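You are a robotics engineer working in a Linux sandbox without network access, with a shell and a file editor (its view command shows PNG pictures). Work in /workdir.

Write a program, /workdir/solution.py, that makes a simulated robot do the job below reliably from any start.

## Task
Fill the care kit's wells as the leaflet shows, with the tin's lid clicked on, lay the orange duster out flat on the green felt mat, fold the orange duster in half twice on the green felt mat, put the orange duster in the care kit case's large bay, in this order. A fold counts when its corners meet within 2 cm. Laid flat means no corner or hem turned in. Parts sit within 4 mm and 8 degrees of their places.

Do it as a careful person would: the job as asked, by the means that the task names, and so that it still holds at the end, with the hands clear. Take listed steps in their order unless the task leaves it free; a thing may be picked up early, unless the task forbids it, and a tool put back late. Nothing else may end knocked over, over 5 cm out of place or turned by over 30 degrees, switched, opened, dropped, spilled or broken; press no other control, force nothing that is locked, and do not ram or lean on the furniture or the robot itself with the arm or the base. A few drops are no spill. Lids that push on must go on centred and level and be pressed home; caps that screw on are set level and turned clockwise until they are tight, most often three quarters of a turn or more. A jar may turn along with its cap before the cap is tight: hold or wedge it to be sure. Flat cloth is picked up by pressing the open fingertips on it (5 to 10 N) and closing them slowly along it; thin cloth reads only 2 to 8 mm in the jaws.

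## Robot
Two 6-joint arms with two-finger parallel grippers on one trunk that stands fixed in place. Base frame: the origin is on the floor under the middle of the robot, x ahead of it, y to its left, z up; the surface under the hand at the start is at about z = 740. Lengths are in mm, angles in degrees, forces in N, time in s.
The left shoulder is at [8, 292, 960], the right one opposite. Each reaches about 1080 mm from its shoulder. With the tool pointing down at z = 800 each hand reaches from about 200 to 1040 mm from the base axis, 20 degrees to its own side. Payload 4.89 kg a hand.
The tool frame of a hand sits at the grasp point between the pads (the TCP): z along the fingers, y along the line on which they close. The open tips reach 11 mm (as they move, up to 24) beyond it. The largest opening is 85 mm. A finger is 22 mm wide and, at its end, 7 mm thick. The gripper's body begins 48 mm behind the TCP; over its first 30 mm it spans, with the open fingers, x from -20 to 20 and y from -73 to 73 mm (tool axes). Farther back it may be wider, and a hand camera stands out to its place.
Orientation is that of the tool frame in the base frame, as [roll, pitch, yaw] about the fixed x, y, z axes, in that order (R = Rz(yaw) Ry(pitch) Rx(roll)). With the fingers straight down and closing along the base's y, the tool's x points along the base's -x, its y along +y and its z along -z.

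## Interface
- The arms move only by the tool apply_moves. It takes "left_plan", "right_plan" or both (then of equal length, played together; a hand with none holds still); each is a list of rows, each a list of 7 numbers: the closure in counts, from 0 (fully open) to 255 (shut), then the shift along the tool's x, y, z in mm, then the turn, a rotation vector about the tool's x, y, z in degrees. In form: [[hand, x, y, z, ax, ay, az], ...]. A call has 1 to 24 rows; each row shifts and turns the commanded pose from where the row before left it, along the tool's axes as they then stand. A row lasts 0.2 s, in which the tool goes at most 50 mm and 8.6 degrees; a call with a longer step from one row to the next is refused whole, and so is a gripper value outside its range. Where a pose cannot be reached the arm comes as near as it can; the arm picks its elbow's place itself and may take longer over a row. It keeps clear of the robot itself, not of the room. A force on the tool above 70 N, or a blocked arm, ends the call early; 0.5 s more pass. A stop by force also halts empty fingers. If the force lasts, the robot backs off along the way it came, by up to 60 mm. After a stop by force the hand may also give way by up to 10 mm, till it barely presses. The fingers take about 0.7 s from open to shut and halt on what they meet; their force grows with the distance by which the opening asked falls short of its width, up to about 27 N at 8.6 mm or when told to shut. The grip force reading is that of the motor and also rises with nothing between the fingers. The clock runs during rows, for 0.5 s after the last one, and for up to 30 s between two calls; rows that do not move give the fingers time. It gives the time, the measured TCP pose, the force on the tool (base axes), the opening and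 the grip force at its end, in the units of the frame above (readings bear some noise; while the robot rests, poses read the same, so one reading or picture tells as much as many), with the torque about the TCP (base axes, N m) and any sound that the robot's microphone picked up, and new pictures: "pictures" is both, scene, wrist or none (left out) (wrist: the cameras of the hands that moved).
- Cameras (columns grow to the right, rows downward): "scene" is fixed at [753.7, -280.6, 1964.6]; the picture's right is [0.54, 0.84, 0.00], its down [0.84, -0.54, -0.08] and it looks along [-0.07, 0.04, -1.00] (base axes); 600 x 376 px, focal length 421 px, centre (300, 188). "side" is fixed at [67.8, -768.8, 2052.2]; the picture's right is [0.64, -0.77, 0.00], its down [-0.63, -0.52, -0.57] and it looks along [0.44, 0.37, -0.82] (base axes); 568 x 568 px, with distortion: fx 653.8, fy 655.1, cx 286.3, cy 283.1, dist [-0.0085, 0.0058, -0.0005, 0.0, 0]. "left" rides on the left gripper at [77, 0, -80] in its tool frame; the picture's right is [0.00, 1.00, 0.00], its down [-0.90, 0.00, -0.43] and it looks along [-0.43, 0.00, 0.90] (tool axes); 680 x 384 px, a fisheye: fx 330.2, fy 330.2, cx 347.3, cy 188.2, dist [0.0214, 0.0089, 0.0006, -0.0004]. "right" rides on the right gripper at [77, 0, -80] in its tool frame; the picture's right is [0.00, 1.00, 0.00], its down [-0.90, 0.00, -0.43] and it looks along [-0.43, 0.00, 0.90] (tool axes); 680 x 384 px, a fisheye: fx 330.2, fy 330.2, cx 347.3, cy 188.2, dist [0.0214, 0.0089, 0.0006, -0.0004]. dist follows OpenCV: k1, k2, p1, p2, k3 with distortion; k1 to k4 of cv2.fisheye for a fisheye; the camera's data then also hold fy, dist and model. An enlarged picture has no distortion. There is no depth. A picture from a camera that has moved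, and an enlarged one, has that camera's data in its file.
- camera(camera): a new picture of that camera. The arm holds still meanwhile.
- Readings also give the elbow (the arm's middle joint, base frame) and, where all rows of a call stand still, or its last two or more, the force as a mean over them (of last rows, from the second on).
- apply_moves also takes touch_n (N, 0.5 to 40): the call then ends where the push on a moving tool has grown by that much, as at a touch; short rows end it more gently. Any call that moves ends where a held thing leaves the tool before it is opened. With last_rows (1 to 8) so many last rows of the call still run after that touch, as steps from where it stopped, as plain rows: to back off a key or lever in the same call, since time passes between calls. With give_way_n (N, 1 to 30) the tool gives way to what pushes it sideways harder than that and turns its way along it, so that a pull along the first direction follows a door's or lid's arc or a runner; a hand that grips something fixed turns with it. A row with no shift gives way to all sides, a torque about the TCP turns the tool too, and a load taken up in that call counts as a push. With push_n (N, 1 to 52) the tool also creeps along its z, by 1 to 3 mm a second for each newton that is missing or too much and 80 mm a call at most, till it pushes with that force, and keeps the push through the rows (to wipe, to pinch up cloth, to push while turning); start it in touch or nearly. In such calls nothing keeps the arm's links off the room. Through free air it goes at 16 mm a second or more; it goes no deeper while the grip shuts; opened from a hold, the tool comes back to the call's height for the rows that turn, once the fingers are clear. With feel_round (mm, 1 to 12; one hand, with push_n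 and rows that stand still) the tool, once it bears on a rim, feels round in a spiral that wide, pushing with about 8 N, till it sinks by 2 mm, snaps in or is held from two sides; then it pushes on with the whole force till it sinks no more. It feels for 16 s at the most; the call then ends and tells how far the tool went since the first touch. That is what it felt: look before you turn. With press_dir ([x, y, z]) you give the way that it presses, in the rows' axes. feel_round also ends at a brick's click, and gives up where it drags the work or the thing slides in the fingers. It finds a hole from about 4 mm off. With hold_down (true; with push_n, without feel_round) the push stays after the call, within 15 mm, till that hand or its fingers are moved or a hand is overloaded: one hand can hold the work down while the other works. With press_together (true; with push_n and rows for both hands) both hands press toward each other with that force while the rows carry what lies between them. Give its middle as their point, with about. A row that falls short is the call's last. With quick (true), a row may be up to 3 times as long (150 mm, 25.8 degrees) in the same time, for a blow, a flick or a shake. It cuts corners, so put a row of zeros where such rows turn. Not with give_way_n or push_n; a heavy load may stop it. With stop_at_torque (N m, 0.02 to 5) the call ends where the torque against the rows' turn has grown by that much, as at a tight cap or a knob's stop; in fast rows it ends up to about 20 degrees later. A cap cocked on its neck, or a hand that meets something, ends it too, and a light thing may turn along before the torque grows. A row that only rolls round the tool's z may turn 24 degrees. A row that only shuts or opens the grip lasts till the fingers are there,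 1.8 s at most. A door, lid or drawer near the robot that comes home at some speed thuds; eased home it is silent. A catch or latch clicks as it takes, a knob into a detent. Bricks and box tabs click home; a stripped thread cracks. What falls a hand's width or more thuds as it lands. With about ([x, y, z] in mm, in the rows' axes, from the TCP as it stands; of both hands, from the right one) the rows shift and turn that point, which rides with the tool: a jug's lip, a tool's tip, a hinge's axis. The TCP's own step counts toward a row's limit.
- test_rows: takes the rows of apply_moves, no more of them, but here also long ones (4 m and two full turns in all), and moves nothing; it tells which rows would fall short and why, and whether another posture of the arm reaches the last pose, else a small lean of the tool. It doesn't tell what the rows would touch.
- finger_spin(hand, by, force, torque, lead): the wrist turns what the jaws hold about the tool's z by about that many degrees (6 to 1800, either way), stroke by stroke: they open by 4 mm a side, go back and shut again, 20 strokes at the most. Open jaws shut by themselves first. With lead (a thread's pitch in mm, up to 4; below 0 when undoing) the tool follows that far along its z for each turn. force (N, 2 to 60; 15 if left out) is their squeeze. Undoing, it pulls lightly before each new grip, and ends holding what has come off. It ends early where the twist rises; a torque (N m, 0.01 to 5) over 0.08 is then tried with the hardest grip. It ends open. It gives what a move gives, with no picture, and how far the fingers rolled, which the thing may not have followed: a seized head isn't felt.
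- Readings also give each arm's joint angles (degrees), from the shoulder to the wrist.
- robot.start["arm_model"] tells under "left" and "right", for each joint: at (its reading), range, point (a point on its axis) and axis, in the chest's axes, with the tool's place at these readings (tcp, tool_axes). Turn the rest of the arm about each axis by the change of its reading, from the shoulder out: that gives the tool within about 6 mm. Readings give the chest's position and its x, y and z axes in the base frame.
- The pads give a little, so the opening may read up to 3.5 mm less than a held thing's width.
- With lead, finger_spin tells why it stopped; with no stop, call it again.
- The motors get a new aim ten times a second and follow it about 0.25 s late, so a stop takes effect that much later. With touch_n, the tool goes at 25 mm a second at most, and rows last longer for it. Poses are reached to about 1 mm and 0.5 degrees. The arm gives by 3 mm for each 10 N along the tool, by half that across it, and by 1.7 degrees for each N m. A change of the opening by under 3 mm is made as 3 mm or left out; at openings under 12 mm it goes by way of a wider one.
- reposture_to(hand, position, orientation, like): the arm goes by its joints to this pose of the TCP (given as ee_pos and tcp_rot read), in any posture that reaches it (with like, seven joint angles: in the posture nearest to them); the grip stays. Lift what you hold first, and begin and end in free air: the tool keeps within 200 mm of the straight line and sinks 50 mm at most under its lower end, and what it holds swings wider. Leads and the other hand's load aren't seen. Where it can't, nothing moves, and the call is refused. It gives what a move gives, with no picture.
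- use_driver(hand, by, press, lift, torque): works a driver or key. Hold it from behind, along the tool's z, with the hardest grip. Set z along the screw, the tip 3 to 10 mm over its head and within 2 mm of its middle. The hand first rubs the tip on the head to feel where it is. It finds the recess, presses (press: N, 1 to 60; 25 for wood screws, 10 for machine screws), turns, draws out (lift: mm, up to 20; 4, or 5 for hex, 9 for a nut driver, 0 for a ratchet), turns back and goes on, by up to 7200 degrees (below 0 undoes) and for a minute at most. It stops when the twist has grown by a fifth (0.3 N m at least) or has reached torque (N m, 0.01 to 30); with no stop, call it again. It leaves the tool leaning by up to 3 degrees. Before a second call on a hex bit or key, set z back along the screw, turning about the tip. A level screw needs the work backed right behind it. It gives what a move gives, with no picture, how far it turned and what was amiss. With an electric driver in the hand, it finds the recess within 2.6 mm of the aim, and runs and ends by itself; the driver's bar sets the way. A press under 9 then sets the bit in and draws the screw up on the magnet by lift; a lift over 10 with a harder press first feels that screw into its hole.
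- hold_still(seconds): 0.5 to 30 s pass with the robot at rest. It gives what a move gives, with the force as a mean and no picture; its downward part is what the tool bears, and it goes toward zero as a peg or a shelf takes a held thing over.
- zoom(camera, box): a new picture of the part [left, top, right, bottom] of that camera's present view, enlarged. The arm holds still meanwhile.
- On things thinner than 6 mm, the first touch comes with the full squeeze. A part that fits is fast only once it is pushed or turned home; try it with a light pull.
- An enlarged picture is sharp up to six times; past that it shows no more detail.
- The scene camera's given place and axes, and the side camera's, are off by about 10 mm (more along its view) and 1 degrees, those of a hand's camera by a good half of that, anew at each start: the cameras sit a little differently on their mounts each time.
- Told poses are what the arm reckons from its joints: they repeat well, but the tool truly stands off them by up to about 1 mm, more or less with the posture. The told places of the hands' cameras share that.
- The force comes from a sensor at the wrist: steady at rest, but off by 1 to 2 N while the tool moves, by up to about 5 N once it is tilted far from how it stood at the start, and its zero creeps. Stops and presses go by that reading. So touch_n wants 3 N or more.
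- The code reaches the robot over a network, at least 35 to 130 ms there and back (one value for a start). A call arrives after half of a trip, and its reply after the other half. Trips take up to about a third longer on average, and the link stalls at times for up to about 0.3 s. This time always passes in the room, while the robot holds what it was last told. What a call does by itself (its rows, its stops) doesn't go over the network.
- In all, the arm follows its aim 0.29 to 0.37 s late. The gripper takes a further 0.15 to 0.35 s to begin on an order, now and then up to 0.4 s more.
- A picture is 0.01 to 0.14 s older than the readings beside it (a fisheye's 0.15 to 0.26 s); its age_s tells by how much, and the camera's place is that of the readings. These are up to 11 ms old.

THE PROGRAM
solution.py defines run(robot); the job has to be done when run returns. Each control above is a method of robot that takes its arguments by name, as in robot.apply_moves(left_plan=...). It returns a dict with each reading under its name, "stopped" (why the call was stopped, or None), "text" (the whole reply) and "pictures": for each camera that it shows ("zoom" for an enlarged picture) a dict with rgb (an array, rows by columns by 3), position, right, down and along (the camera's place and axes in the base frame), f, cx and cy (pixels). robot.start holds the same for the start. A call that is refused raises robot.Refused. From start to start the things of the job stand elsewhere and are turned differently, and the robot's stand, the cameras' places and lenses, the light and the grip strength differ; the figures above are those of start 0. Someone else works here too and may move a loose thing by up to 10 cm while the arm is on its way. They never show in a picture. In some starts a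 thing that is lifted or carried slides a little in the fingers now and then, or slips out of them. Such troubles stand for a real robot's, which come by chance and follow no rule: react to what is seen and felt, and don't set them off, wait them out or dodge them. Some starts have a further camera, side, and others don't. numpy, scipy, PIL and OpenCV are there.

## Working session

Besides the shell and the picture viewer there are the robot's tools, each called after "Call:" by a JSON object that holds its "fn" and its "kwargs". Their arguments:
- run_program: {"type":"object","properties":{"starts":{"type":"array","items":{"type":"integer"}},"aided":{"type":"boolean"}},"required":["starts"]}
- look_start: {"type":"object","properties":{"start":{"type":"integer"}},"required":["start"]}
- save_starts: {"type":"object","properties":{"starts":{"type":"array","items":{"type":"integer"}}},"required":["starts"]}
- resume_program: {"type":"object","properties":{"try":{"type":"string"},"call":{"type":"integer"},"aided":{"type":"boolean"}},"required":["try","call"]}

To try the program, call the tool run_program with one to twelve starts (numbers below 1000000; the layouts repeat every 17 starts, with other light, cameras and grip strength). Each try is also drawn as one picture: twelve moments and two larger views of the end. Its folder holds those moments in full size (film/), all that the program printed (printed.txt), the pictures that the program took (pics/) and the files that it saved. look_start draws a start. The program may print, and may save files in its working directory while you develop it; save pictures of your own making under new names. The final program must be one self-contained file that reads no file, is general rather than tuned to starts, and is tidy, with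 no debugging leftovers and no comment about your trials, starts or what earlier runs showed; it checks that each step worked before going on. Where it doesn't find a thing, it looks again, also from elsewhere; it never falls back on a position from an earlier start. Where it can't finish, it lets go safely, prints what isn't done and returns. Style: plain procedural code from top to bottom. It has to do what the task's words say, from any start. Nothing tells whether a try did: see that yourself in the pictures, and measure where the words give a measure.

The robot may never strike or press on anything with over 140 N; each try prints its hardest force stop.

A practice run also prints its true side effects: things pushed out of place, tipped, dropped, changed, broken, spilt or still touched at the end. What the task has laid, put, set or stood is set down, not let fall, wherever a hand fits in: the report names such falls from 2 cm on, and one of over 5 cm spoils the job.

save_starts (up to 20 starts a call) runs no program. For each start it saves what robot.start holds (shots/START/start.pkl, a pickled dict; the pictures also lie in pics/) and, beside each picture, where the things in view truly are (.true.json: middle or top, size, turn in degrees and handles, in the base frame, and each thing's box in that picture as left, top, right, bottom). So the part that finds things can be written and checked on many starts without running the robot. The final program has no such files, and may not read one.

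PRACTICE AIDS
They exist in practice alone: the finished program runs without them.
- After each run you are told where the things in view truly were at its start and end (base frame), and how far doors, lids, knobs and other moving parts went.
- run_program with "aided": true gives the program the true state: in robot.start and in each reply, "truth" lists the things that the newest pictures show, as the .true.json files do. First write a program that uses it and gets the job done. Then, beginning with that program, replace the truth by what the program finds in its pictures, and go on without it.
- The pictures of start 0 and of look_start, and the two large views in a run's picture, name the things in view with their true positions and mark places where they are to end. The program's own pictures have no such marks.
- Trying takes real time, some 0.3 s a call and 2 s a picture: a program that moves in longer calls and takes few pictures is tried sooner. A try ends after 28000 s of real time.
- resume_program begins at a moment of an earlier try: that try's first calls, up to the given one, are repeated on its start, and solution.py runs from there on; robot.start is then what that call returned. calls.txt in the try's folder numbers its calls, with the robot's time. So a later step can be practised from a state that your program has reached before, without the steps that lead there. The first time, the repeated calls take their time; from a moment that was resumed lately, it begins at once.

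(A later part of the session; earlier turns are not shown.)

```bash
cd /workdir/dev; cat p3_mat.py p4_parts.py
```

```text
# ---------------------------------------------------------------- seeing the mat and the case

TABLE, MAT_TOP, MAT_HALF = 740.0, 742.0, 184.8
# The case in its own axes: x across it, y from the wells toward the large bay, z up from its underside.
FLOOR, FOAM, RIM = 6.0, 20.0, 26.0
CASE = (0.0, 0.0, 95.0, 169.0)
INSERT = (0.0, -87.7, 88.0, 74.9)
BAY = (0.0, 78.0, 87.0, 83.0)
WELLS = {"tin": (-52.6, -124.4, 27, 27), "brush": (37.0, -132.8, 41, 16.5), "slicker": (34.3, -86.9, 43, 12),
         "eraser": (22.5, -40.3, 10, 20), "dauber": (65.2, -39.4, 15.4, 15.4), "dye": (-19.3, -40.9, 14.4, 14.4),
         "oil": (-64.3, -54.7, 16.9, 16.9)}


def colours(picture):
    """The picture with its colour cast and exposure evened out, so that the table is mid grey."""
    gain = W["gain"].get(picture["camera"], np.ones(3) / 255)
    return cv2.GaussianBlur(picture["rgb"].astype(np.float32), (3, 3), 0.6) * gain.astype(np.float32)


def greenness(rgb):
    return (rgb[..., 1] - np.maximum(rgb[..., 0], rgb[..., 2])) / (rgb[..., 1] + 0.05)


def placed(place, points):
    """Points of a thing in the base frame; its place is x, y, z and yaw."""
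    return place[:3] + np.asarray(points, float) @ spin(UP, place[3]).T


def rectangle(box, z, spacing):
    """Points along the sides of a level rectangle (middle x, y and half sizes), and the outward direction at each."""
    points, outward = [], []
    for side in range(4):
        out, across = heading(90 * side), heading(90 * side + 90)
        depth, length = box[2 + side % 2], box[3 - side % 2] - 3
        for place in np.linspace(-length, length, int(2 * length / spacing) + 2):
            points.append(vec(box[0], box[1], z) + depth * out + place * across)
            outward.append(out)
    return np.array(points), np.array(outward)


def outlines(thing, picture):
    """A thing's edges in its own axes, their outward directions, and a picture that gets darker across them."""
    rgb = colours(picture)
    if thing == "mat":
        return [(*rectangle((0, 0, MAT_HALF, MAT_HALF), 0, 6), 2 * np.maximum(-0.02, greenness(rgb)) * rgb[..., 1])]
    eye = (picture["position"] - W["case"][:3]) @ spin(UP, W["case"][3])
    wells = [rectangle(box, FOAM, 4) for name, box in WELLS.items() if name not in W["filled"]]
    points, outward = rectangle(INSERT, RIM, 4)
    behind_rim = np.sum((eye - points) * outward, 1) > -10
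    inner = [np.vstack(both) for both in zip((points[behind_rim], outward[behind_rim]), *wells)]
    points, outward = rectangle(CASE, RIM, 6)
    over_rim = np.sum((eye - points) * outward, 1) < 0
    return [(*inner, -np.log(rgb[..., 0] + 0.03)), (points[over_rim], outward[over_rim], 2 * np.minimum(0.2, rgb[..., 0] - rgb[..., 2]))]


def find_edges(picture, feature, points, outward, reach):
    """Where the feature falls most steeply across an outline: which points, their pixels and normals."""
    middle = project(picture, points)
    tangent = project(picture, points + np.cross(UP, outward)) - middle
    normal = tangent[:, ::-1] * (1, -1) / np.maximum(np.linalg.norm(tangent, axis=1, keepdims=True), 1e-9)
    normal *= np.sign(np.sum(normal * (project(picture, points + outward) - middle), 1, keepdims=True))
    steps = np.arange(-reach - 2, reach + 2.1, 0.5)
    pixels = middle[:, None] + steps[:, None] * normal[:, None]
    profile = sample(feature, pixels)
    fall = profile[:, :-6] - profile[:, 6:]
    rows, best = np.arange(len(points)), fall[:, 1:-1].argmax(1) + 1
    before, peak, after = (fall[rows, best + k] for k in (-1, 0, 1))
    place = steps[best + 3] + 0.25 * (after - before) / np.maximum(2 * peak - before - after, 1e-6)
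    good = (peak > 0.08) & (peak >= np.maximum(before, after)) & in_view(picture, pixels[rows, best + 3])
    return good, (middle + place[:, None] * normal)[good], normal[good]


def fit_outlines(sights, reaches, remount=False):
    """Fits the places of the mat and the case, and on request the camera's mount, to their edges.

    A sight is a thing's name and a picture. Returns the share of the edges in view that fit."""
    hand = sights[0][1]["camera"]
    start = np.concatenate([W["mount"].get(hand, np.zeros(6)), W["mat place"], W["case"]])
    spread = np.concatenate([vec(8, 8, 8, 1, 1, 1) * remount, (30, 30, 0, 2), (4, 4, 0.5 * remount, 2)])
    slots = {"mat": slice(6, 10), "case": slice(10, 14)}
    models = [(slots[thing], picture, *outline) for thing, picture in sights for outline in outlines(thing, picture)]

    def misses(change):
        values = start + change * spread
        return np.concatenate([change] + [
            np.sum((project(picture, placed(values[slot], points[good]), values[:6]) - pixels) * normal, 1)
            for (slot, picture, points, _, _), (good, pixels, normal) in zip(models, edges)])

    change, values = np.zeros(14), start
    for reach in reaches:
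        edges, in_sight = [], 0
        for slot, picture, points, outward, feature in models:
            points, outward = placed(values[slot], points), outward @ spin(UP, values[slot][3]).T
            edges.append(find_edges(picture, feature, points, outward, reach))
            in_sight += in_view(picture, project(picture, points)).sum()
        change = least_squares(misses, change, loss="cauchy", f_scale=max(0.4, reach / 8), max_nfev=20).x
        values = start + change * spread
        W["mount"][hand] = values[:6]
    W["mat place"], W["case"] = values[slots["mat"]], values[slots["case"]]
    W["mat"] = W["mat place"][:3]
    return np.sum(np.abs(misses(change)[14:]) < 1.2) / max(in_sight, 60)


def top_view(pictures, cells, feature):
    """The mean over the pictures of a feature at these points, and whether any of them shows the point."""
    total, views = 0.0, 0
    for picture in pictures:
        pixels = project(picture, cells)
        seen = in_view(picture, pixels)
        total, views = total + seen * sample(feature(picture).astype(np.float32), pixels), views + seen
    return total / np.maximum(views, 1), views > 0


def search_mat(pictures):
    """The middle of the green square that these pictures show, or None."""
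    cells = grid(vec(700, 0, MAT_TOP), (600, 800), 8.0)
    green = np.minimum(1.0, 1.5 * top_view(pictures, cells, lambda picture: greenness(colours(picture)) > 0.14)[0])
    side = int(2 * MAT_HALF / 8)
    inside = cv2.blur(green, (side, side))
    score = 2 * inside * side ** 2 - cv2.blur(green, (side + 8, side + 8)) * (side + 8) ** 2
    best = np.unravel_index(score.argmax(), score.shape)
    return cells[best] if inside[best] > 0.45 else None


def balance(camera, pictures):
    """Takes a camera's colour cast and exposure from the table round the mat."""
    points = W["mat"] + rectangle((0, 0, MAT_HALF + 20, MAT_HALF + 20), 0, 8)[0]
    table = np.vstack([sample(p["rgb"], project(p, points))[in_view(p, project(p, points))] for p in pictures])
    grey = table[np.ptp(table, axis=1) < 0.3 * table.max(1)]
    if len(grey) > 20:
        W["gain"][camera] = 0.5 / np.median(grey, 0)


def search_case(pictures):
    """The place of the dark insert with the light bay beside it, or None."""
    def contrast(picture):
        rgb = colours(picture)
        dark = (rgb.max(-1) < 0.4) & (rgb[..., 0] > rgb[..., 1]) & (rgb[..., 1] - rgb[..., 2] < 0.045)
        return 1.0 * dark - ((rgb[..., 1] > 0.4) & (rgb[..., 1] > 1.15 * rgb[..., 2]) & (rgb[..., 0] > rgb[..., 1]))

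    cells = grid(at_height(W["mat"] - (0, 330, 0), TABLE + FOAM), (360, 420), 4.0)
    view = top_view(pictures, cells, contrast)[0].astype(np.float32)
    best = (0.0, None)
    for yaw in range(0, 360, 4):
        x, y, _ = np.moveaxis(grid(np.zeros(3), 196, 4.0) @ spin(UP, yaw), -1, 0)
        insert = (np.abs(x) < INSERT[2]) & (np.abs(y - INSERT[1]) < INSERT[3])
        pattern = np.float32(2.0 * insert - ((np.abs(x) < 95) & (np.abs(y) < 169)))
        score = cv2.filter2D(view, -1, pattern, borderType=cv2.BORDER_CONSTANT) / np.abs(pattern).sum()
        peak = np.unravel_index(score.argmax(), score.shape)
        if score[peak] > best[0]:
            best = (score[peak], vec(*cells[peak][:2], TABLE, yaw))
    W['dbg']=best[0]
    return best[1] if best[0] > 0.4 else None


# ---------------------------------------------------------------- seeing the parts

# Redness, yellowness and lightness of each colour, and how much each of them varies.
PALETTE = {
    "table": (0, 0, 0, 0.012, 0.012, 0.35), "mat": (-0.11, 0.08, -0.3, 0.015, 0.012, 0.2),
    "duster": (0.21, 0.15, -0.1, 0.045, 0.03, 0.45), "floor": (0.14, 0.09, -0.4, 0.03, 0.02, 0.4),
    "pine": (0.08, 0.13, 0.35, 0.03, 0.03, 0.25),
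    "steel": (0.01, 0.015, -0.3, 0.02, 0.02, 0.5), "wax": (0.05, 0.17, 0.3, 0.03, 0.045, 0.17),
    "shade": (-0.08, 0.06, -1.0, 0.05, 0.035, 0.35), "green": (-0.13, 0.09, -0.3, 0.03, 0.022, 0.25),
    "print": (-0.05, 0.04, 0.15, 0.03, 0.02, 0.25), "bristles": (0.02, 0.015, -1.65, 0.03, 0.02, 0.4),
    "rosewood": (0.235, 0.07, -0.25, 0.05, 0.018, 0.35), "ebony": (0.08, 0.025, -0.95, 0.02, 0.012, 0.3, 0.035, 0, -0.3, 0.013, 0.012, 0.25),
    "band": (0.08, 0.08, 0.05, 0.022, 0.028, 0.28), "shadow": (0, 0, -0.7, 0.013, 0.013, 0.3),
    "blue": (-0.11, -0.15, -0.2, 0.03, 0.035, 0.45), "wool": (0.025, 0.04, -0.35, 0.02, 0.02, 0.35),
    "beech": (0.1, 0.11, -0.05, 0.03, 0.022, 0.35), "red": (0.35, 0.02, -0.8, 0.11, 0.02, 0.3),
    "label": (0.025, 0.04, -0.1, 0.02, 0.02, 0.35), "black": (0.01, -0.01, -0.75, 0.015, 0.015, 0.5),
    "amber": (0.13, 0.24, -0.15, 0.035, 0.05, 0.35), "white": (0.005, -0.005, 0.55, 0.015, 0.02, 0.18),
}
SURROUNDINGS = ("table", "shadow", "mat", "duster", "floor")

# Each shape is a stack of layers: colour, bottom, top, half length at the bottom and at the top, and
# for those that are not round also half width and place along the length.
SHAPES = {
    "tin": [("steel", 0, 23, 26, 26), ("steel", 23, 30, 24.5, 24.5), ("wax", 30, 30, 23.3, 23.3)],
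    "lid": [("shade", 0, 9, 26.2, 26.2), ("green", 9, 9, 26, 26), ("print", 9, 9, 21.2, 21.2),
            ("green", 9, 9, 19.6, 19.6), ("print", 9, 9, 14, 14)],
    "brush": [("bristles", 0, 15.5, 40, 40, 15.5, 0), ("rosewood", 16, 30, 40, 39.5, 15.3, 0)],
    "slicker": [("ebony", 1, 27, 42, 42, 11, 0)] + [("band", 27, 28, 1.7, 1.7, 11.2, 14 * k) for k in range(-2, 3)],
    "eraser": [("blue", 0, 33.5, 19, 19, 9, 0)],
    "dauber": [("wool", 0, 12, 14.3, 14.3), ("beech", 12, 20, 13.3, 13), ("beech", 20, 26, 13, 9),
               ("beech", 26, 50, 8.5, 9.5)],
    "dye": [("red", 0, 16, 13.5, 13.5), ("label", 16, 38, 13.7, 13.7), ("red", 38, 46, 13.5, 13.5),
            ("red", 46, 54, 13.5, 8), ("black", 55, 68, 10.3, 10.2)],
    "oil": [("amber", 0, 19, 16, 16), ("label", 19, 43, 16.2, 16.2), ("amber", 43, 53, 16, 16),
            ("amber", 53, 61, 16, 8.5), ("white", 62.5, 76, 10.5, 10.4)],
}
HALLMARKS = {"tin": {"wax": 30}, "lid": {"print": 9, "green": 9}, "brush": {"rosewood": 26},
             "slicker": {"ebony": 24, "band": 27}, "eraser": {"blue": 26}, "dauber": {"beech": 30},
             "dye": {"red": 46}, "oil": {"amber": 52}}


def likeness(tints, colour):
    """The probability density of each tint under a colour of the palette."""
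    return np.mean([(1 + np.square((tints - mean) / spread).sum(-1) / 8) ** -5.5 / spread.prod()
                    for mean, spread in np.float32(PALETTE[colour]).reshape(-1, 2, 3)], 0)


def evidence(picture, colour):
    """For each pixel, from -1 to 1: how much more it looks like this colour than like the surroundings."""
    if "evidence" not in picture:
        red, green, blue = np.moveaxis(colours(picture), -1, 0)
        total = red + green + blue + 0.15
        tints = np.dstack([(red - green) / total, (green - blue) / total, np.log(total / 1.65)])
        likes = {name: likeness(tints, name) for name in PALETTE}
        shares = {name: 1 / 3 if name in SURROUNDINGS else 1 / 25 for name in PALETTE}
        rivals = 40 + sum(likes[name] * shares[name] for name in PALETTE)
        picture["evidence"] = {name: np.float16(np.clip(np.log(like / (rivals - like * shares[name])) / 3, -1, 1))
                               for name, like in likes.items()}
    return np.float32(picture["evidence"][colour]) * (fingers(picture) == 0)


def skeleton(name):
    """For each layer of a shape, points round its bottom and its top, in the part's own axes."""
    turn = np.radians(np.arange(7.5, 360, 15))
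    ring = np.column_stack([np.cos(turn), np.sin(turn)])
    layers = []
    for _, bottom, top, low, high, *box in SHAPES[name]:
        cuts = [np.sign(ring) * (half - 1.5, box[0] - 1.5) + 1.5 * ring + (box[1], 0) if box else half * ring
                for half in (low, high)]
        layers.append(np.column_stack([np.vstack(cuts), np.repeat((bottom, top), len(ring))]))
    return np.array(layers)


def is_round(name):
    return len(SHAPES[name][0]) == 5


def window(picture, name, points):
    """What is needed to compare a part with the picture near these points, or None if they are out of view."""
    pixels = project(picture, points.reshape(-1, 3))
    if in_view(picture, pixels).mean() < 0.3:
        return None
    size = np.ptp(pixels, axis=0).max()
    scale = float(np.clip(200 / size, 1.5, 4))
    corner = pixels.min(0) - 0.35 * size
    columns, rows = np.int32((np.ptp(pixels, axis=0) + 0.7 * size) * scale)
    zoom = np.array([[scale, 0, -scale * corner[0]], [0, scale, -scale * corner[1]]])
    maps = [evidence(picture, layer[0]) for layer in SHAPES[name]]
    maps.append(np.maximum(0, np.max([evidence(picture, colour) for colour in HALLMARKS[name]], 0)))
    maps = np.array([cv2.warpAffine(image, zoom, (columns, rows)).ravel() for image in maps])
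    return dict(picture=picture, corner=corner, scale=scale, shape=(rows, columns), maps=maps)


def agreement(view, points):
    """Paints a part's layers, far ones first, and sums the evidence that each finds for its colour."""
    canvas = np.zeros(view["shape"], np.uint8)
    pixels = np.int32((project(view["picture"], points) - view["corner"]) * view["scale"] * 16)
    cv2.polylines(canvas, [cv2.convexHull(pixels.reshape(-1, 2))], True, len(points) + 1, len(canvas) // 10, shift=4)
    rise = unit(points[0, -1] - points[0, points.shape[1] // 2 - 1])
    for layer in range(len(points))[::1 if (view["picture"]["position"] - points[-1].mean(0)) @ rise > 0 else -1]:
        cv2.fillConvexPoly(canvas, cv2.convexHull(pixels[layer]), layer + 1, shift=4)
    covered = np.flatnonzero(canvas)
    layers = canvas.ravel()[covered] - 1
    areas = np.bincount(layers, minlength=len(points) + 1) + 1
    means = np.bincount(layers, view["maps"][layers, covered], len(points) + 1) / areas
    return np.average(means[:-1], weights=np.sqrt(areas[:-1])) - means[-1]


def fit_part(name, pictures, foot, axes, freedoms, first=4.0, last=0.2):
    """Shifts and turns a part along the given freedoms till it agrees best with the pictures.

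    A freedom is a shift in mm and a rotation vector in degrees. Returns the score, the foot and the axes."""
    bones = skeleton(name)
    views = [view for view in (window(p, name, foot + bones @ axes.T) for p in pictures) if view]
    if not views:
        return -1.0, foot, axes

    def score(place, turn):
        allowance = 0.17 if name == "lid" else 0  # its green is close to the mat's, which weakens the evidence
        return allowance + np.mean([agreement(view, place + bones @ turn.T) for view in views])

    best, step = score(foot, axes), first
    while step >= last:
        before = best
        for freedom, way in itertools.product(np.array(freedoms, float), (step, -step)):
            turn = spin(freedom[3:], way) @ axes
            place = foot + way * freedom[:3] + (axes - turn)[:, 2] * SHAPES[name][-1][2] / 2
            value = score(place, turn)
            if value > best:
                best, foot, axes = value, place, turn
        if best == before:
            step /= 2
    return best, foot, axes


def sliding(name):
    return [(1, 0, 0, 0, 0, 0), (0, 1, 0, 0, 0, 0)] + ([] if is_round(name) else [(0, 0, 0, 0, 0, 2)])


def on_mat(point, margin=0.0):
    return np.abs(point - W["mat"])[..., :2].max(-1) < MAT_HALF + margin


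def on_table(point, margin=0.0):
    """Whether a place lies on the open part of the table: past its near edge and short of the leaflet."""
    ahead, left = np.moveaxis(point - W["mat"], -1, 0)[:2]
    return (ahead > margin - 222) & (left < 600 - margin) & ((ahead < 88 - margin) | (left < 205 - margin))


def in_case(point, margin=0.0):
    local = (point - W["case"][:3]) @ spin(UP, W["case"][3])
    return (np.abs(local[..., 0]) < CASE[2] + margin) & (np.abs(local[..., 1]) < CASE[3] + margin)


def grounded(point):
    """The point under this one on the table, the mat or the inside of the case."""
    if in_case(point, -6):
        return at_height(point, W["case"][2] + (FLOOR if (point - W["case"][:3]) @ heading(W["case"][3] + 90) > -9 else FOAM))
    return at_height(point, MAT_TOP if on_mat(point) else TABLE)


def likely_places(name, pictures, centre, half, height=None):
    """The places in a stretch of the table where a part's colours show most; the case is left out unless a height is given."""
    votes = 1.0
    for colour, usual in HALLMARKS[name].items():
        cells = grid(at_height(centre, TABLE + (height or usual)), half, 3.0)
        view = top_view(pictures, cells, lambda picture: np.maximum(evidence(picture, colour), 0))[0]
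        votes = votes * cv2.GaussianBlur(view, (0, 0), SHAPES[name][0][3] / 8 + 1)
    votes = votes * on_table(cells) * (height is not None or ~in_case(cells, 5))
    peaks = np.argwhere((votes == ndimage.maximum_filter(votes, 11)) & (votes > 0.15 * votes.max()))
    return [cells[peak] for peak in sorted(map(tuple, peaks), key=lambda peak: -votes[peak])[:5]]


def search_part(name, pictures, centre, half):
    """The best match for an upright part in a stretch of the table: score, foot and axes."""
    matches = [(-1.0, centre, np.eye(3))]
    for place in likely_places(name, pictures, centre, half):
        tries = [fit_part(name, pictures, grounded(place), spin(UP, yaw), sliding(name), 7, 3)
                 for yaw in ([0] if is_round(name) else range(0, 180, 30))]
        _, foot, axes = max(tries, key=lambda match: match[0])
        along = [(*axes[:, 0], 0, 0, 0)]
        score, foot, axes = fit_part(name, pictures, grounded(foot), axes, along + sliding(name), 14, 0.8)
        if on_table(foot, -4) and not in_case(foot):
            matches.append((score, foot, axes))
    return max(matches, key=lambda match: match[0])


def search_fallen(name, pictures, centre, half):
    """The best match for a part that may lie any way up and on anything: score, foot and axes."""
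    height = SHAPES[name][-1][2]
    postures = [spin(UP, yaw) for yaw in ([0] if is_round(name) else range(0, 180, 30))]
    postures += [spin(UP, yaw) @ spin((1, 0, 0), 90) for yaw in range(0, 360, 30) if height > 10]
    postures += [spin(UP, yaw) @ spin((0, 1, 0), 90) for yaw in range(0, 180, 30) if name == "eraser"]
    level, free = np.eye(6)[[0, 1, 5]] * (1, 1, 1, 2, 2, 2), np.eye(6) * (1, 1, 1, 3, 3, 3)
    matches = [(-1.0, centre, np.eye(3))]
    for place, axes in itertools.product(likely_places(name, pictures, centre, half, 25)[:3], postures):
        foot = at_height(place - axes[:, 2] * height / 2, grounded(place)[2] - (skeleton(name) @ axes.T)[..., 2].min())
        matches.append(fit_part(name, pictures, foot, axes, level, 8, 2))
    matches = [fit_part(name, pictures, foot, axes, level, 2) for _, foot, axes in sorted(matches, key=lambda match: -match[0])[:4]]
    leaning = [fit_part(name, pictures, foot, axes, free, 4, 0.4) for _, foot, axes in matches if len(pictures) > 1]
    matches += [(score - 0.1, foot, axes) for score, foot, axes in leaning]
    return max(matches, key=lambda match: match[0] + 0.05 * match[2][2, 2])


def behind(picture, parts):
    """The picture with these parts (name, foot and axes of each) blanked out like the fingers."""
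    mask = fingers(picture).copy()
    for name, foot, axes in parts:
        hull = cv2.convexHull(project(picture, foot + skeleton(name).reshape(-1, 3) @ axes.T).astype(np.int32))
        cv2.fillConvexPoly(mask, hull, 255)
        cv2.polylines(mask, [hull], True, 255, 15)
    return dict(picture, fingers=mask)
```

```bash
cd /workdir/dev; cat p5_kit.py
```

```text
# ---------------------------------------------------------------- getting to know the table

SIDE = {"left": 1, "right": -1}
CRUISE = 900.0


def beside_mat(ahead, left, z):
    return at_height(W["mat"] + (ahead, left, 0), z)


def look(hand, point, yaw=0.0, pitch=0.0):
    go(hand, point, yaw, pitch, rest=1)
    return take(hand)


def rise(hand, z=CRUISE):
    point = W["aim"][hand][0]
    if point[2] < z - 1:
        go(hand, at_height(point, z))


def park(hand, busy=None):
    """Takes a hand off to its own side, well away from the place where the other one will be busy."""
    aside = 420 if busy is None else max(420, SIDE[hand] * (busy - W["mat"])[1] + 330)
    point = vec(min(W["mat"][0] - 130, 640), W["mat"][1] + SIDE[hand] * aside, 960)
    if np.linalg.norm(point - W["aim"][hand][0]) > 10:
        rise(hand)
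        go(hand, point, 0)


def calibrate(hand):
    """Looks at the mat from four sides and fits the hand camera's mount to it."""
    for attempt in range(3):
        back = 40 * attempt
        pictures = [look(hand, beside_mat(ahead - back, SIDE[hand] * aside, z), SIDE[hand] * yaw)
                    for ahead, aside, z, yaw in ((-70, 20, 1060, 0), (-60, 110, 960, 80), (-110, 120, 900, 0),
                                                 (-60, 110, 960, -80))]
        balance(hand, pictures)
        if fit_outlines([("mat", picture) for picture in pictures], (36, 14, 5, 3), remount=True) > 0.35:
            return pictures
    raise Unfinished(f"the {hand} camera doesn't make out the mat's edges")


def find_mat(robot):
    pictures = [dict(picture, camera=camera, gap=85) for camera, picture in robot.start["pictures"].items()]
    for left in (300, 0, -300, None):
        middle = search_mat(pictures)
        if middle is not None:
            W["mat"], W["mat place"] = middle, vec(*middle, 0)
            return
        if left is not None:
            glide({hand: [(vec(560, left + SIDE[hand] * 250, 1100), down(0))] for hand in HANDS}, rest=1)
            pictures = [take(camera) for camera in ("scene", *HANDS)]
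    raise Unfinished("the green mat isn't found")


def case_point(x, y, z):
    return placed(W["case"], (x, y, z))


def nearest_yaw(hand, point, yaw, period=180.0):
    """Of the yaws that close the fingers along the same line, the one that is easiest on the wrist."""
    middle = azimuth(hand, point)
    return middle + wrap(yaw - middle, period)


def fit_case(picture, holding=None):
    """Fits the case's place to a picture of the right hand. Tells whether the fit is good."""
    before = W["case"]
    parts = seated_parts() + ([(holding, *in_hand("right"))] if holding else [])
    share = fit_outlines([("case", behind(picture, parts))], (14, 6, 3, 2))
    note("case", share, W["case"] - before)
    return share > 0.42


def find_case(holding=None):
    """Searches the table to the right of the mat for the case, and fits its place closely."""
    pictures = []
    for ahead, left in ((-30, -340), (-110, -250), (-110, -480), (-110, 0)):
        pictures.append(look("right", beside_mat(ahead, left, 1040)))
        place = search_case(pictures)
        if place is not None:
            W["case"] = place
            fit_case(pictures[-1], holding)
            if fit_case(look_into_case(0), holding):
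                return
    raise Unfinished("the case isn't found")


def look_into_case(turn):
    point = case_point(0, INSERT[1], 140)
    return look("right", point, nearest_yaw("right", point, W["case"][3], 90) + turn)


def duster_cells(pictures, z=750.0, cell=4.0):
    """The level cells round the mat, and which of them the duster covers."""
    cells = grid(beside_mat(-20, 60, z), (260, 400), cell)
    orange = top_view(pictures, cells, lambda picture: evidence(picture, "duster") > 0)[0] > 0.5
    labels, count = ndimage.label(ndimage.binary_opening(orange & on_table(cells, -15), iterations=2))
    if not count:
        return cells, labels > 0
    return cells, ndimage.binary_fill_holes(labels == 1 + np.argmax(np.bincount(labels.ravel())[1:]))


def survey():
    """Looks over the table with the left hand; notes where the duster and the loose parts are."""
    park("right")
    rise("left")
    pictures = [look("left", beside_mat(ahead, left, 950)) for ahead, left in
                ((-110, 60), (-130, 200), (-10, 280), (-130, 380), (-30, 480))]
    cells, covered = duster_cells(pictures)
    W["duster"] = cells[covered]
    W["parts"], W["survey"] = {}, pictures
    for name in SHAPES:
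        if name not in W["filled"]:
            score, foot, axes = search_part(name, pictures, beside_mat(-20, 200, TABLE), (210, 400))
            note("survey", name, score, foot)
            if score > -0.05:
                W["parts"][name] = (foot, axes)


# ---------------------------------------------------------------- picking up and setting down

# Where each part is gripped: its width there, and the height of the fingertips over its foot.
GRIPS = {"tin": (52, 15.5), "lid": (52, 1.2), "brush": (31, 17), "slicker": (22, 16.5), "eraser": (18, 17),
         "dauber": (26.5, 12.6), "dye": (27, 28), "oil": (32, 32)}


def body(name, foot, axes):
    return foot + skeleton(name).reshape(-1, 3) @ axes.T


def seated_parts():
    return [(name, seat(name)[0], spin(UP, seat(name)[1])) for name in W["filled"]]


def obstacles(without=None):
    """Points on the leaflet, the case and the parts, which the gripper has to keep clear of."""
    leaflet = [beside_mat(85 + 0.73 * up, left, TABLE + up) for up in range(0, 270, 10) for left in range(200, 640, 10)]
    loose = [body(name, *place) for name, place in W["parts"].items() if name != without]
    rim = placed(W["case"], rectangle(CASE, RIM, 8)[0])
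    return np.vstack([leaflet, rim, *loose, *(body(*part) for part in seated_parts())])


def clearance(tips, axes, opening, points):
    """The least sideways distance from these points to a gripper with its fingertips at this place."""
    ahead, aside, up = ((points - tips) @ axes @ down(0)).T
    blocks = ((-3, -11, 11, opening / 2 + 8), (16, -13, 13, opening / 2 + 16), (38, -20, 20, opening / 2 + 34),
              (72, -45, 45, 60), (72, -105, 0, 25))
    return min(np.hypot(np.maximum(0, np.maximum(back - ahead, ahead - front)),
                        np.maximum(0, np.abs(aside) - half))[up > level].min(initial=99)
               for level, back, front, half in blocks)


def grip_yaw(hand, name):
    """The yaw at which the hand best takes a part, and the room that it then has."""
    foot, axes = W["parts"][name]
    width, height = GRIPS[name]
    points = np.vstack([obstacles(name), W["duster"]])
    middle = azimuth(hand, foot)
    yaws = middle + (np.arange(-150, 151, 10) if is_round(name) else wrap(bearing(axes[:, 0]) - middle + vec(0, 180)))
    rooms = [clearance(foot + height * UP, down(yaw), width + 12, points) for yaw in yaws]
    best = np.argmax([min(room, 15) - abs(yaw - middle) / 30 - 50 * (abs(yaw - middle) > 165)
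                      for yaw, room in zip(yaws, rooms)])
    return yaws[best], rooms[best]


def inspect(hand, name):
    """Looks closely at a part where it was last seen, and follows it if it has moved. Tells whether it is there."""
    for _ in range(3):
        foot = W["parts"][name][0]
        picture = look(hand, at_height(foot, 865), grip_yaw(hand, name)[0])
        score, place, axes = search_part(name, [picture], foot, 130)
        score, place, axes = fit_part(name, [picture], place, axes, sliding(name), 1, 0.1)
        note("inspect", name, score, place)
        if score < 0.05:
            return False
        W["parts"][name] = (place, axes)
        if np.linalg.norm(place - foot) < 20 and abs(grip_yaw(hand, name)[0] - yaw_of(hand)) < 40:
            return True
    return False


def held(hand):
    return -9 < gap(hand) - W["width"] < 4


def in_hand(hand):
    """The foot and the axes of the part that this hand holds."""
    point, axes = pose(hand)
    return point + axes @ W["hold"][0], axes @ W["hold"][1]


def hold_at(foot, yaw):
    """The pose of the hand, at this yaw, that holds the part over this foot point and as upright as it can."""
    axes = W["hold"][1].T
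    axes = spin(unit(np.cross(axes[:, 2], -UP)), max(0, lean_of(axes) - 60)) @ axes
    axes = spin(UP, yaw + 90 - bearing(axes[:, 1])) @ axes
    return foot - axes @ W["hold"][0], axes


def pick(hand, name):
    """Grips a part that has just been inspected, and lifts it. Tells whether the hand holds it."""
    foot, axes = W["parts"][name]
    width, height = GRIPS[name]
    yaw, room = grip_yaw(hand, name)
    W["grip"][hand] = counts(width + 12 + np.clip(room - 4, 0, 10))
    glide({hand: [(at_height(foot, 865), down(yaw)), (foot + (SHAPES[name][-1][2] + 38) * UP, down(yaw))]}, rest=1)
    score, place, axes = fit_part(name, [take(hand)], foot, axes, sliding(name), 1, 0.1)
    note("close", name, score, place - foot, place)
    if score < -0.1 or np.linalg.norm(place - foot) > 4:
        return False
    point = place + (height + tip_length(width)) * UP
    if not move(hand, point, step=5, touch_n=5, rest=1):
        move(hand, point + point - pose(hand)[0])
        set_jaws(hand, 0, 2)
        on_side = name == "slicker" and abs(gap(hand) - SHAPES[name][-1][2]) < 2
        if on_side or -5 < gap(hand) - width < 4:
            offset = down(yaw).T @ (place - pose(hand)[0]) * (1, 0, 1)
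            rolled = down(0) @ spin((1, 0, 0), 90 * on_side)
            W["hold"], W["width"] = (offset + on_side * (vec(0, 0, -11) - 14 * rolled[:, 2]), rolled), gap(hand)
            note("picked", name, hand, room, offset)
            del W["parts"][name]
            return True
        set_jaws(hand, width + 16)
    note("missed", name)
    return False


def detour(hand, name, start, goal):
    """A point on the way such that the part passes over few other things, and never off the table."""
    wells = placed(W["case"], grid(vec(*INSERT[:2], 0), INSERT[2:], 10.0).reshape(-1, 3))
    things = cKDTree(np.vstack([obstacles(), W["duster"], wells])[:, :2])
    vias = [(start + goal) / 2, *(via for via in grid((start + goal) / 2, 320, 40.0).reshape(-1, 3)
                                  if on_table(via, 40) and slack(hand, at_height(via, 890), down(0)) > 12)]

    def cost(via):
        total = 0.0
        for first, last in ((start, via), (via, goal)):
            points = np.linspace(first, last, 30)
            over = things.query(points[:, :2])[0] < SHAPES[name][0][3] + 8
            total += np.linalg.norm(last - first) * (1 + np.mean(5 * over + 20 * ~on_table(points, 25)))
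        return total

    return min(vias, key=cost)


def carry(hand, name, foot, yaw):
    """Takes the held part up, across and to a place above this foot point. Tells whether it's still held."""
    start, goal = (at_height(point, 835) for point in (in_hand(hand)[0], foot))
    point, axes = W["aim"][hand]
    first, last = (at_height(point, hold_at(goal, yaw)[0][2]), axes), hold_at(goal, yaw)
    via = detour(hand, name, start, goal)
    halfway = (first[0] + last[0] - start - goal) / 2 + via
    if not glide({hand: [first, (halfway, last[1] if lean_of(axes) > 5 else down((yaw_of(hand) + yaw) / 2)), last]}, step=30):
        if held(hand):
            return True
    note("LOST", name, hand, pose(hand)[0], take(hand))
    if not held(hand):
        W["lost"] = (name, pose(hand)[0])
    return held(hand)


def relay_spot():
    """The roomiest free place on the mat that both hands reach."""
    cells = grid(W["mat"], MAT_HALF - 50, 15.0).reshape(-1, 3)
    cells = np.array([cell for cell in cells if min(slack(hand, at_height(cell, 890), down(0)) for hand in HANDS) > 12])
    points = np.vstack([obstacles(), W["duster"]])
    rooms = np.array([np.linalg.norm((points - cell)[:, :2], axis=1).min() for cell in cells])
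    return cells[np.argmax(np.minimum(rooms, 95) + 0.05 * (cells[:, 1] - cells[:, 0]))]


def set_down(hand, name):
    """Stands the held part on a free place from where the right hand can take it."""
    spot = relay_spot()
    yaw = azimuth(hand, spot)
    if not carry(hand, name, spot, yaw):
        return
    move(hand, *hold_at(spot + (16 if lean_of(W["aim"][hand][1]) < 5 else 45) * UP, yaw))
    move(hand, *hold_at(spot - 6 * UP, yaw), step=1.5, touch_n=4)
    note("set down", name, in_hand(hand)[0] - spot)
    set_jaws(hand, W["width"] + 18)
    shift(hand, -45 * W["aim"][hand][1][:, 2])
    W["parts"][name] = (spot, spin(UP, yaw))


def stands_level(name):
    foot, axes = W["parts"][name]
    rim = foot + skeleton(name)[0] @ axes.T
    return on_mat(rim, -3).all() or not on_mat(rim, 3).any()


def pick_fallen(hand, name, foot, axes):
    """Grips a part that leans or lies, with the hand tipped so that it can stand the part up. Tells whether it holds it."""
    across = unit(np.cross(axes[:, 2], UP)) if is_round(name) else axes[:, 1]
    if abs(across[2]) > 0.6:
        across = axes[:, 0] if name == "eraser" else axes[:, 2]
    forward = unit(np.cross(across, UP))
    tipped = np.degrees(np.arctan2(axes[:, 2] @ forward, axes[2, 2])) if abs(across @ axes[:, 2]) < 0.5 else 0.0
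    pitch = np.clip(abs(tipped) - 35, 0, 58)
    yaw = bearing(forward * np.sign(tipped)) if pitch else nearest_yaw(hand, foot, bearing(forward))
    tool = down(yaw, -pitch)
    shape = body(name, foot, axes)
    middle = foot + axes[:, 2] * min(SHAPES[name][-1][2] / 2, 30 if name != "dauber" else 14)
    tips = middle + 9 * tool[:, 2]
    tips[2] = max(tips[2], shape[:, 2].min() + 1.5 + 11 * np.sin(np.radians(pitch)))
    width = np.ptp(shape @ tool[:, 1])
    point = tips - tip_length(width) * tool[:, 2]
    W["grip"][hand] = counts(width + 20)
    glide({hand: [(at_height(point - 50 * tool[:, 2], 880), tool), (point - 50 * tool[:, 2], tool)]})
    move(hand, point, step=4, touch_n=5)
    if not -6 < set_jaws(hand, 0, 2) - width < 4:
        set_jaws(hand, width + 20)
        shift(hand, -50 * tool[:, 2])
        return False
    point, tool = pose(hand)
    W["hold"], W["width"] = (tool.T @ (foot - point), tool.T @ axes), gap(hand)
    note("picked fallen", name, tipped, pitch, width)
    return True


def recover(name, near):
    """Finds a part that has slipped out of the fingers or tipped over, and stands it on a free place."""
    hand = "right" if slack("right", at_height(near, 960), down(0)) > 40 or in_case(near, 100) else "left"
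    park(other(hand), near)
    W["grip"][hand] = 0.0
    rise(hand)
    for z, half, turns in ((1000, 260, (0,)), (890, 50, (-100, 0, 100))):
        point = at_height(near, z)
        point[0] = min(point[0], W["mat"][0] + (160 if point[1] < W["mat"][1] + 100 else 60))
        pictures = [behind(look(hand, point, azimuth(hand, point) + turn), seated_parts()) for turn in turns]
        score, foot, axes = search_fallen(name, pictures, near, half)
        note("fallen", name, score, foot, axes[:, 2], pictures[-1])
        near = foot + axes[:, 2] * SHAPES[name][-1][2] / 2
        if score < -0.2:
            return
    if axes[2, 2] > 0.99:
        W["parts"][name] = (foot, spin(UP, bearing(axes[:, 0])))
        if in_case(foot) and pick(hand, name):
            set_down(hand, name)
    elif pick_fallen(hand, name, foot, axes):
        set_down(hand, name)


def uncover_parts():
    """Finds the loose parts; if one is missing or the duster lies against one, the duster is moved first."""
    survey()
    rims = [foot + skeleton(name)[0] @ axes.T for name, (foot, axes) in W["parts"].items()]
    room = min([np.linalg.norm((W["duster"][:, None] - rim)[..., :2], axis=2).min(initial=99) for rim in rims] + [99])
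    note("room", room, len(W["parts"]))
    if len(W["duster"]) and W["duster moves"] < 2 and (room < 16 or len(W["parts"]) + len(W["filled"]) < len(SHAPES)):
        W["duster moves"] += 1
        move_duster_aside()
        survey()


def hand_for(name):
    return "right" if slack("right", at_height(W["parts"][name][0], 890), down(0)) > 10 else "left"


def in_the_way(name):
    """The part that has to be moved before the gripper fits round this one; the part itself if there is none."""
    yaw, room = grip_yaw(hand_for(name), name)
    tips = W["parts"][name][0] + GRIPS[name][1] * UP
    near = [neighbour for neighbour, place in W["parts"].items()
            if neighbour != name and clearance(tips, down(yaw), GRIPS[name][0] + 12, body(neighbour, *place)) < 5]
    return max(near, key=lambda neighbour: grip_yaw(hand_for(neighbour), neighbour)[1], default=name)


def fetch(wanted):
    """Gets a part upright into the right hand, by way of the left one where that is needed."""
    for _ in range(12):
        if "lost" in W:
            recover(*W.pop("lost"))
            continue
        if wanted not in W["parts"]:
            uncover_parts()
        if wanted not in W["parts"]:
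            W["lost"] = (wanted, search_fallen(wanted, W["survey"], beside_mat(-20, 200, TABLE), (210, 400))[1])
            continue
        name = in_the_way(wanted)
        hand = hand_for(name)
        park(other(hand), W["parts"][name][0])
        W["grip"][hand] = 0.0
        rise(hand, 865)
        if not inspect(hand, name):
            W["lost"] = (name, W["parts"].pop(name)[0])
            continue
        direct = hand == "right" and name == wanted and stands_level(name)
        if pick(hand, name):
            if direct and in_hand(hand)[1][2, 2] > 0.9:
                return
            set_down(hand, name)
    raise Unfinished(f"the {wanted} can't be picked up")


# ---------------------------------------------------------------- filling the wells

def seat(name):
    """Where a part's foot belongs, and the yaw at which the hand puts it there."""
    x, y = WELLS["tin" if name == "lid" else name][:2]
    point = case_point(x, y, FLOOR + (23 + W["tin"] if name == "lid" else 0))
    return point, nearest_yaw("right", point, W["case"][3] + (90 if name == "eraser" else 0))


def press(hand, newtons, rows=8, **options):
    play({hand: [W["aim"][hand]] * rows}, push_n=newtons, **options)


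def bring_over(name):
    """Brings the held part over its place, and makes sure that the case is still there."""
    for _ in range(3):
        foot, yaw = seat(name)
        if not carry("right", name, foot, yaw):
            return False
        move("right", *hold_at(foot + 40 * UP, yaw), rest=1)
        if not fit_case(take("right"), name):
            rise("right")
            find_case(name)
        if np.linalg.norm(seat(name)[0] - foot) < 5:
            return True
    return False


def poise(foot, yaw):
    """Brings the held part to this foot point from above, correcting the arm's error on the way."""
    move("right", *hold_at(foot + 6 * UP, yaw), rest=1)
    shift("right", (foot - in_hand("right")[0]) * (1, 1, 0) - 6 * UP)


def insert(name):
    """Lowers the held part into its well, trying round about till it goes in. Tells whether it did."""
    foot, yaw = seat(name)
    yaw = yaw_of("right") + wrap(yaw - yaw_of("right"), 180)
    mouth = foot[2] + FOAM - FLOOR
    offsets = sorted(itertools.product(np.arange(-4.2, 4.3, 1.4), (0, -1.2, 1.2, -2.4, 2.4)),
                     key=lambda offset: np.hypot(offset[0], 1.6 * offset[1]))
    for offset in offsets[:21]:
        poise(at_height(foot + spin(UP, yaw) @ (*offset, 0), mouth + 8), yaw)
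        shift("right", -14 * UP, step=1.5, touch_n=4)
        note("lowered", name, np.round(offset, 1), in_hand("right")[0] - foot)
        if not held("right"):
            W["lost"] = (name, foot)
            return False
        if in_hand("right")[0][2] < mouth - 4.5:
            lowest = max(foot[2] - 1, mouth + 1 - GRIPS[name][1])
            shift("right", (lowest - in_hand("right")[0][2]) * UP, step=2, touch_n=8)
            return True
        shift("right", 8 * UP)
    return False


def close_tin():
    """Sets the held lid on the tin and presses it. Tells whether it went down over the rim."""
    foot, yaw = seat("lid")
    poise(foot + 14 * UP, yaw_of("right") + wrap(yaw - yaw_of("right"), 180))
    shift("right", -17 * UP, step=1.5, touch_n=4)
    note("lowered", "lid", in_hand("right")[0] - foot, W["clicks"])
    if in_hand("right")[0][2] > foot[2] + 3.5:
        press("right", 20, feel_round=4)
    press("right", 25)
    note("ended", "lid", in_hand("right")[0] - foot, W["clicks"])
    return W["clicks"] > 0 or in_hand("right")[0][2] < foot[2] + 3


def standing_proud(name):
    """Presses on a part's top with the shut fingers. Returns how much higher it is than when it sits home."""
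    top = seat(name)[0] + (SHAPES[name][-1][2] + tip_length(0)) * UP
    move("right", top + 22 * UP)
    set_jaws("right", 0)
    move("right", top - 3 * UP, step=2, touch_n=4)
    if name == "lid" or pose("right")[0][2] > top[2] + 4:
        press("right", 35 if name == "lid" else 8)
    excess = pose("right")[0][2] - top[2]
    note("proud", name, excess, W["clicks"])
    rise("right", 865)
    return excess


def fill(name):
    """Puts a part in its place in the kit, and feels whether it sits home."""
    for _ in range(4):
        fetch(name)
        if not bring_over(name):
            continue
        if close_tin() if name == "lid" else insert(name):
            set_jaws("right", GRIPS[name][0] + 6)
            excess = standing_proud(name)
            if abs(excess) < 5.5 and (name != "lid" or W["clicks"]):
                W["tin"] = excess + 0.5 if name == "tin" else W["tin"]
                W["filled"].append(name)
                return
            W["parts"][name] = (seat(name)[0] + excess * UP, spin(UP, seat(name)[1]))
            if not pick("right", name):
                W["lost"] = (name, W["parts"].pop(name)[0])
        if "lost" not in W:
            set_down("right", name)
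    raise Unfinished(f"the {name} doesn't go into its place")
```

```bash
cd /workdir/dev; cat p6_cloth.py
```

```text
# ---------------------------------------------------------------- handling the duster

def pinch_pose(hand, spot, yaw, wanted=0, opening=45):
    """The pose with both fingertips on this spot, pitched as wanted or as the arm needs; None where it can't reach."""
    for pitch in sorted(range(-40, 29, 2), key=lambda pitch: abs(pitch - wanted)):
        axes = down(yaw, pitch)
        tips = at_height(spot, MAT_TOP + 2 + 11 * abs(np.sin(np.radians(pitch)))) + np.clip(pitch / 2, -6, 6) * heading(yaw)
        point = tips - tip_length(opening) * axes[:, 2]
        if slack(hand, point + 30 * UP, axes) > 12:
            return (point, axes, pitch) if clearance(tips, axes, opening, W["in the way"]) > 4 else None
    return None


def tips_on(spot, axes, opening, up):
    """The pose with the fingertips, this far apart, so many mm over a spot of the mat."""
    return at_height(spot, MAT_TOP + up + 11 * abs(axes[2, 0])) - tip_length(opening) * axes[:, 2], axes


def work_jaws(openings, anchor=None, delay=0, **options):
    """Takes each hand's jaws through its openings. The finger that lies toward the anchor stays where it is.

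    With delay, the arm waits so many rows for the fingers, and sinks as their tips draw back."""
    plans = {}
    for hand, gaps in openings.items():
        toward = 0 if anchor is None else np.sign(anchor @ W["aim"][hand][1][:, 1])
        late = [gaps[0]] * delay + list(gaps)
        plans[hand + "_plan"] = [[counts(opening), 0, float(toward * (was - now) / 2), bool(delay) * (tip_length(was) - tip_length(now)), 0, 0, 0]
                                 for opening, was, now in zip(gaps[1:], late, late[1:])]
    W["reply"] = W["robot"].apply_moves(**plans, **options)
    for hand, gaps in openings.items():
        W["grip"][hand], W["aim"][hand] = counts(gaps[-1]), pose(hand)


def lift(hands, by, **options):
    points = {hand: W["aim"][hand][0] + by * UP for hand in hands}
    glide({hand: [(point, leant(hand, point, W["aim"][hand][1], 6))] for hand, point in points.items()}, **options)
    W["aim"].update({hand: pose(hand) for hand in hands})


def half_way_round(poses):
    """Poses on the way to these that keep the two hands well apart while the line between them turns."""
    now, then = (np.array([source[hand][0] for hand in HANDS]) for source in (W["aim"], poses))
    line = heading(bearing(now[0] - now[1]) + wrap(bearing(then[0] - then[1]) - bearing(now[0] - now[1])) / 2)
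    apart = max(290, np.linalg.norm(now[0] - now[1] + then[0] - then[1]) / 2)
    points = {hand: (now + then).mean(0) / 2 + SIDE[hand] * line * apart / 2 for hand in HANDS}
    return {hand: (point, reaching(hand, point, (yaw_of(hand) + yaw_and_lean(hand, *poses[hand])[0]) / 2))
            for hand, point in points.items()}


def hover(poses):
    """Brings the hands just over these poses. Tells whether they got there."""
    ways = {}
    for hand, (point, axes) in poses.items():
        away = point - poses.get(other(hand), (point,))[0]
        spread = unit(away) * np.clip(300 - np.linalg.norm(away), 0, 70) * (1 - unit(away)[0]) / 2
        ways[hand] = [(point + by, leant(hand, point + by, axes, spare))
                      for by, spare in ((spread + 125 * UP, 14), (40 * UP, 6), (12 * UP, 6))]
    if len(ways) > 1:
        first = half_way_round({hand: way[0] for hand, way in ways.items()})
        ways = {hand: [first[hand], *way] for hand, way in ways.items()}
    return not glide(ways, step=40, within=10)


def touch_down(hands):
    for hand in hands:
        shift(hand, -24 * UP, step=4, touch_n=4)


def gather(openings, anchor, newtons):
    """Presses the open fingertips on the cloth and closes them slowly along it. Tells whether each hand has some."""
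    for _ in range(3):
        widest = max(openings.values())
        closing = (widest, widest, *np.arange(widest, 11, -6), 0, 0, 0, 0)
        work_jaws({hand: np.minimum(closing, opening) for hand, opening in openings.items()}, anchor, push_n=newtons)
        if not W["reply"]["stopped"]:
            break
        note("gather stopped")
        openings = {hand: gap(hand) for hand in openings}
    note("gathered", *[(hand, (pose(hand)[0] - W["mat"]).round().tolist(), round(lean_of(pose(hand)[1]))) for hand in openings])
    lift(openings, 10, step=4)
    return all(gap(hand) > 0.7 for hand in openings)


def pinch(grips, anchor=None, opening=45):
    """Pinches up the cloth's top layer, at a spot, yaw and pitch for each hand. Tells whether each hand has cloth."""
    W["grip"].update({hand: counts(opening) for hand in grips})
    poses = {hand: pinch_pose(hand, *grip, opening)[:2] for hand, grip in grips.items()}
    if not hover(poses):
        return False
    touch_down(grips)
    return gather(dict.fromkeys(grips, opening), anchor, 7)


def stroke(hand, outward, length):
    """Pins the cloth with the inner fingertip, and strokes it outward with the other one."""
    touch_down([hand])
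    work_jaws({hand: (12, 12, 12, *np.linspace(18, length, 12), length, length)}, -outward, 1, push_n=6)
    lift([hand], 60, step=20)


def cloth_left(outward):
    """The share of the place that the right hand's outer finger has swept where cloth still lies."""
    picture, (point, axes) = take("right"), pose("right")
    ahead, aside = np.meshgrid(np.arange(2, 17, 2), np.arange(13, 31, 2))
    cells = at_height(point + tip_length(0) * axes[:, 2], MAT_TOP) + ahead[..., None] * axes[:, 0] + aside[..., None] * outward
    cells[..., 2] = MAT_TOP + 1
    note("caught", big("right"), np.mean(sample(redness(picture), project(picture, cells)) > 0.06), np.degrees(np.arcsin(axes[2, 1]))); cl()
    return np.mean(sample(redness(picture), project(picture, cells)) > 0.06)


def load_on_fingertips(hand):
    """The force on the hand, and its torque about the point between the fingertips, in N mm."""
    lever = tip_length(gap(hand)) * pose(hand)[1][:, 2]
    return np.array([force(hand), 1000 * vec(*W["reply"][hand + "_torque"]) - np.cross(lever, force(hand))])


def settle(hand, outward, free):
    """Rolls the pressing hand till both fingertips bear, the outer one a little more. Free is the load in the air."""
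    axis, roll = np.cross(UP, outward), 0.0
    for _ in range(6):
        rows = [[W["grip"][hand], 0, 0, 0, *(turn * W["aim"][hand][1].T @ axis).tolist()] for turn in (roll, 0, 0, 0, 0)]
        W["reply"] = W["robot"].apply_moves(**{hand + "_plan": rows}, about=[0, 0, tip_length(gap(hand))], push_n=12)
        W["aim"][hand] = pose(hand)
        push, torque = load_on_fingertips(hand) - free
        excess = -(torque @ axis) / (max(push[2], 4) * (gap(hand) / 2 + 3.5)) - 0.25
        note("settle", roll, np.degrees(np.arcsin(abs(pose(hand)[1][2, 1]))), excess + 0.25, push[2])
        if abs(excess) < 0.35:
            return
        roll = -0.8 * np.clip(excess, -1, 1)


def catch(edge, outward, axes, layers):
    """Takes all the layers at a point of an edge with the right hand. Tells whether it has them.

    The inner finger pins the layers, and the outer one, rolled down onto the mat, sweeps their edge up against it."""
    park("left")
    for wider in (0, 6, 12):
        opening, rolled = 42 + 2 * layers + wider, spin(np.cross(UP, outward), 0.7 + 0.52 * layers) @ axes
        W["grip"]["right"] = counts(opening)
        if not hover({"right": tips_on(edge - (opening / 2 - 5 - wider / 3) * outward, rolled, opening, 3)}):
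            break
        W["reply"] = W["robot"].hold_still(seconds=0.5)
        free = load_on_fingertips("right")
        touch_down(["right"])
        settle("right", outward, free)
        if gather({"right": opening}, -outward, 12) and cloth_left(outward) < (0.12 if layers == 2 else 0.5):
            lift(["right"], 16, step=5)
            note("lifted")
            if gap("right") > layers:
                return True
            lift(["right"], -8)
        stroke("right", outward, opening)
        note("CATCH AGAIN", big("right")); cl()
    return False


def let_go(hands, opening=45):
    """Opens the jaws and draws the hands back off the cloth."""
    work_jaws(dict.fromkeys(hands, np.linspace(0, opening, 4)))
    ways = {}
    for hand in hands:
        point, axes = W["aim"][hand]
        ways[hand] = [(point - 30 * axes[:, 2] + up * UP, axes) for up in (0, 40)]
    glide(ways, step=20)
    W["aim"].update({hand: pose(hand) for hand in hands})


def pair_of_hands():
    """The point between the two hands and how far apart they are."""
    left, right = (pose(hand)[0] for hand in HANDS)
    return (left + right) / 2, np.linalg.norm((left - right)[:2])


def link_hands(yaw):
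    """Notes how the hands stand in a pair across the heading yaw, so that they can be moved as one."""
    middle = pair_of_hands()[0]
    W["pair"] = vec(*middle, yaw, 0)
    W["link"] = {hand: (spin(UP, -yaw) @ (pose(hand)[0] - middle), spin(UP, -yaw) @ pose(hand)[1]) for hand in HANDS}
    return middle


def pair_pose(hand, middle, yaw, tilt):
    """A hand's pose in the pair when that stands across the heading yaw, the fingertips swung toward it by tilt."""
    turn = spin(heading(yaw + 90), -tilt) @ spin(UP, yaw)
    return middle + turn @ W["link"][hand][0], turn @ W["link"][hand][1]


def together(ways, **options):
    """Moves the pair of hands with its middle through the ways: a point, a yaw and a tilt each."""
    poses = {hand: [] for hand in HANDS}
    for middle, yaw, tilt in ways:
        last, W["pair"] = W["pair"], vec(*middle, yaw, tilt)
        for way, hand in itertools.product(np.linspace(last, W["pair"], 2 + int(abs(yaw - last[3]) / 16))[1:], HANDS):
            point, axes = pair_pose(hand, way[:3], *way[3:])
            poses[hand].append((point, leant(hand, point, axes)))
    return glide(poses, within=25, **options)


def sweep(hand, points, yaw, pitch=0.0, **options):
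    return glide({hand: [(point, reaching(hand, point, yaw, pitch)) for point in points]}, within=25, **options)


def move_duster_aside():
    """Peels the heap off the parts that it may cover, and lays it on the mat's far right quarter."""
    heap, W["in the way"] = W["duster"], obstacles()
    outside = heap[~on_mat(heap, -10)]
    covered = (outside if len(outside) > 30 else heap).mean(0)
    inset = MAT_HALF - np.abs(heap - W["mat"])[:, :2].max(1)
    depth = np.array([np.sum(np.linalg.norm(heap - cell, axis=1) < 22) for cell in heap]) / 95
    merit = np.minimum(inset, 75) + 150 * np.minimum(depth, 0.95) - 0.3 * np.linalg.norm(heap - covered, axis=1)
    for spot in heap[np.argsort(-merit)]:
        yaws = azimuth("right", spot) + vec(0, 30, -30, 60, -60, 90)
        yaws = [yaw for yaw in yaws if pinch_pose("right", spot, yaw, 0, 62)]
        if yaws:
            break
    else:
        return
    park("left", spot)
    pinch({"right": (spot, yaws[0], 0)}, opening=50)
    sweep("right", [at_height(spot, 800), at_height(covered, 880), at_height(covered, 1090)], yaws[0], step=20)
    sweep("right", [beside_mat(-110, -40, 1090), beside_mat(-60, -40, 930), beside_mat(110, -40, 790)], yaws[0], step=35)
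    set_jaws("right", 50)
    rise("right")
```

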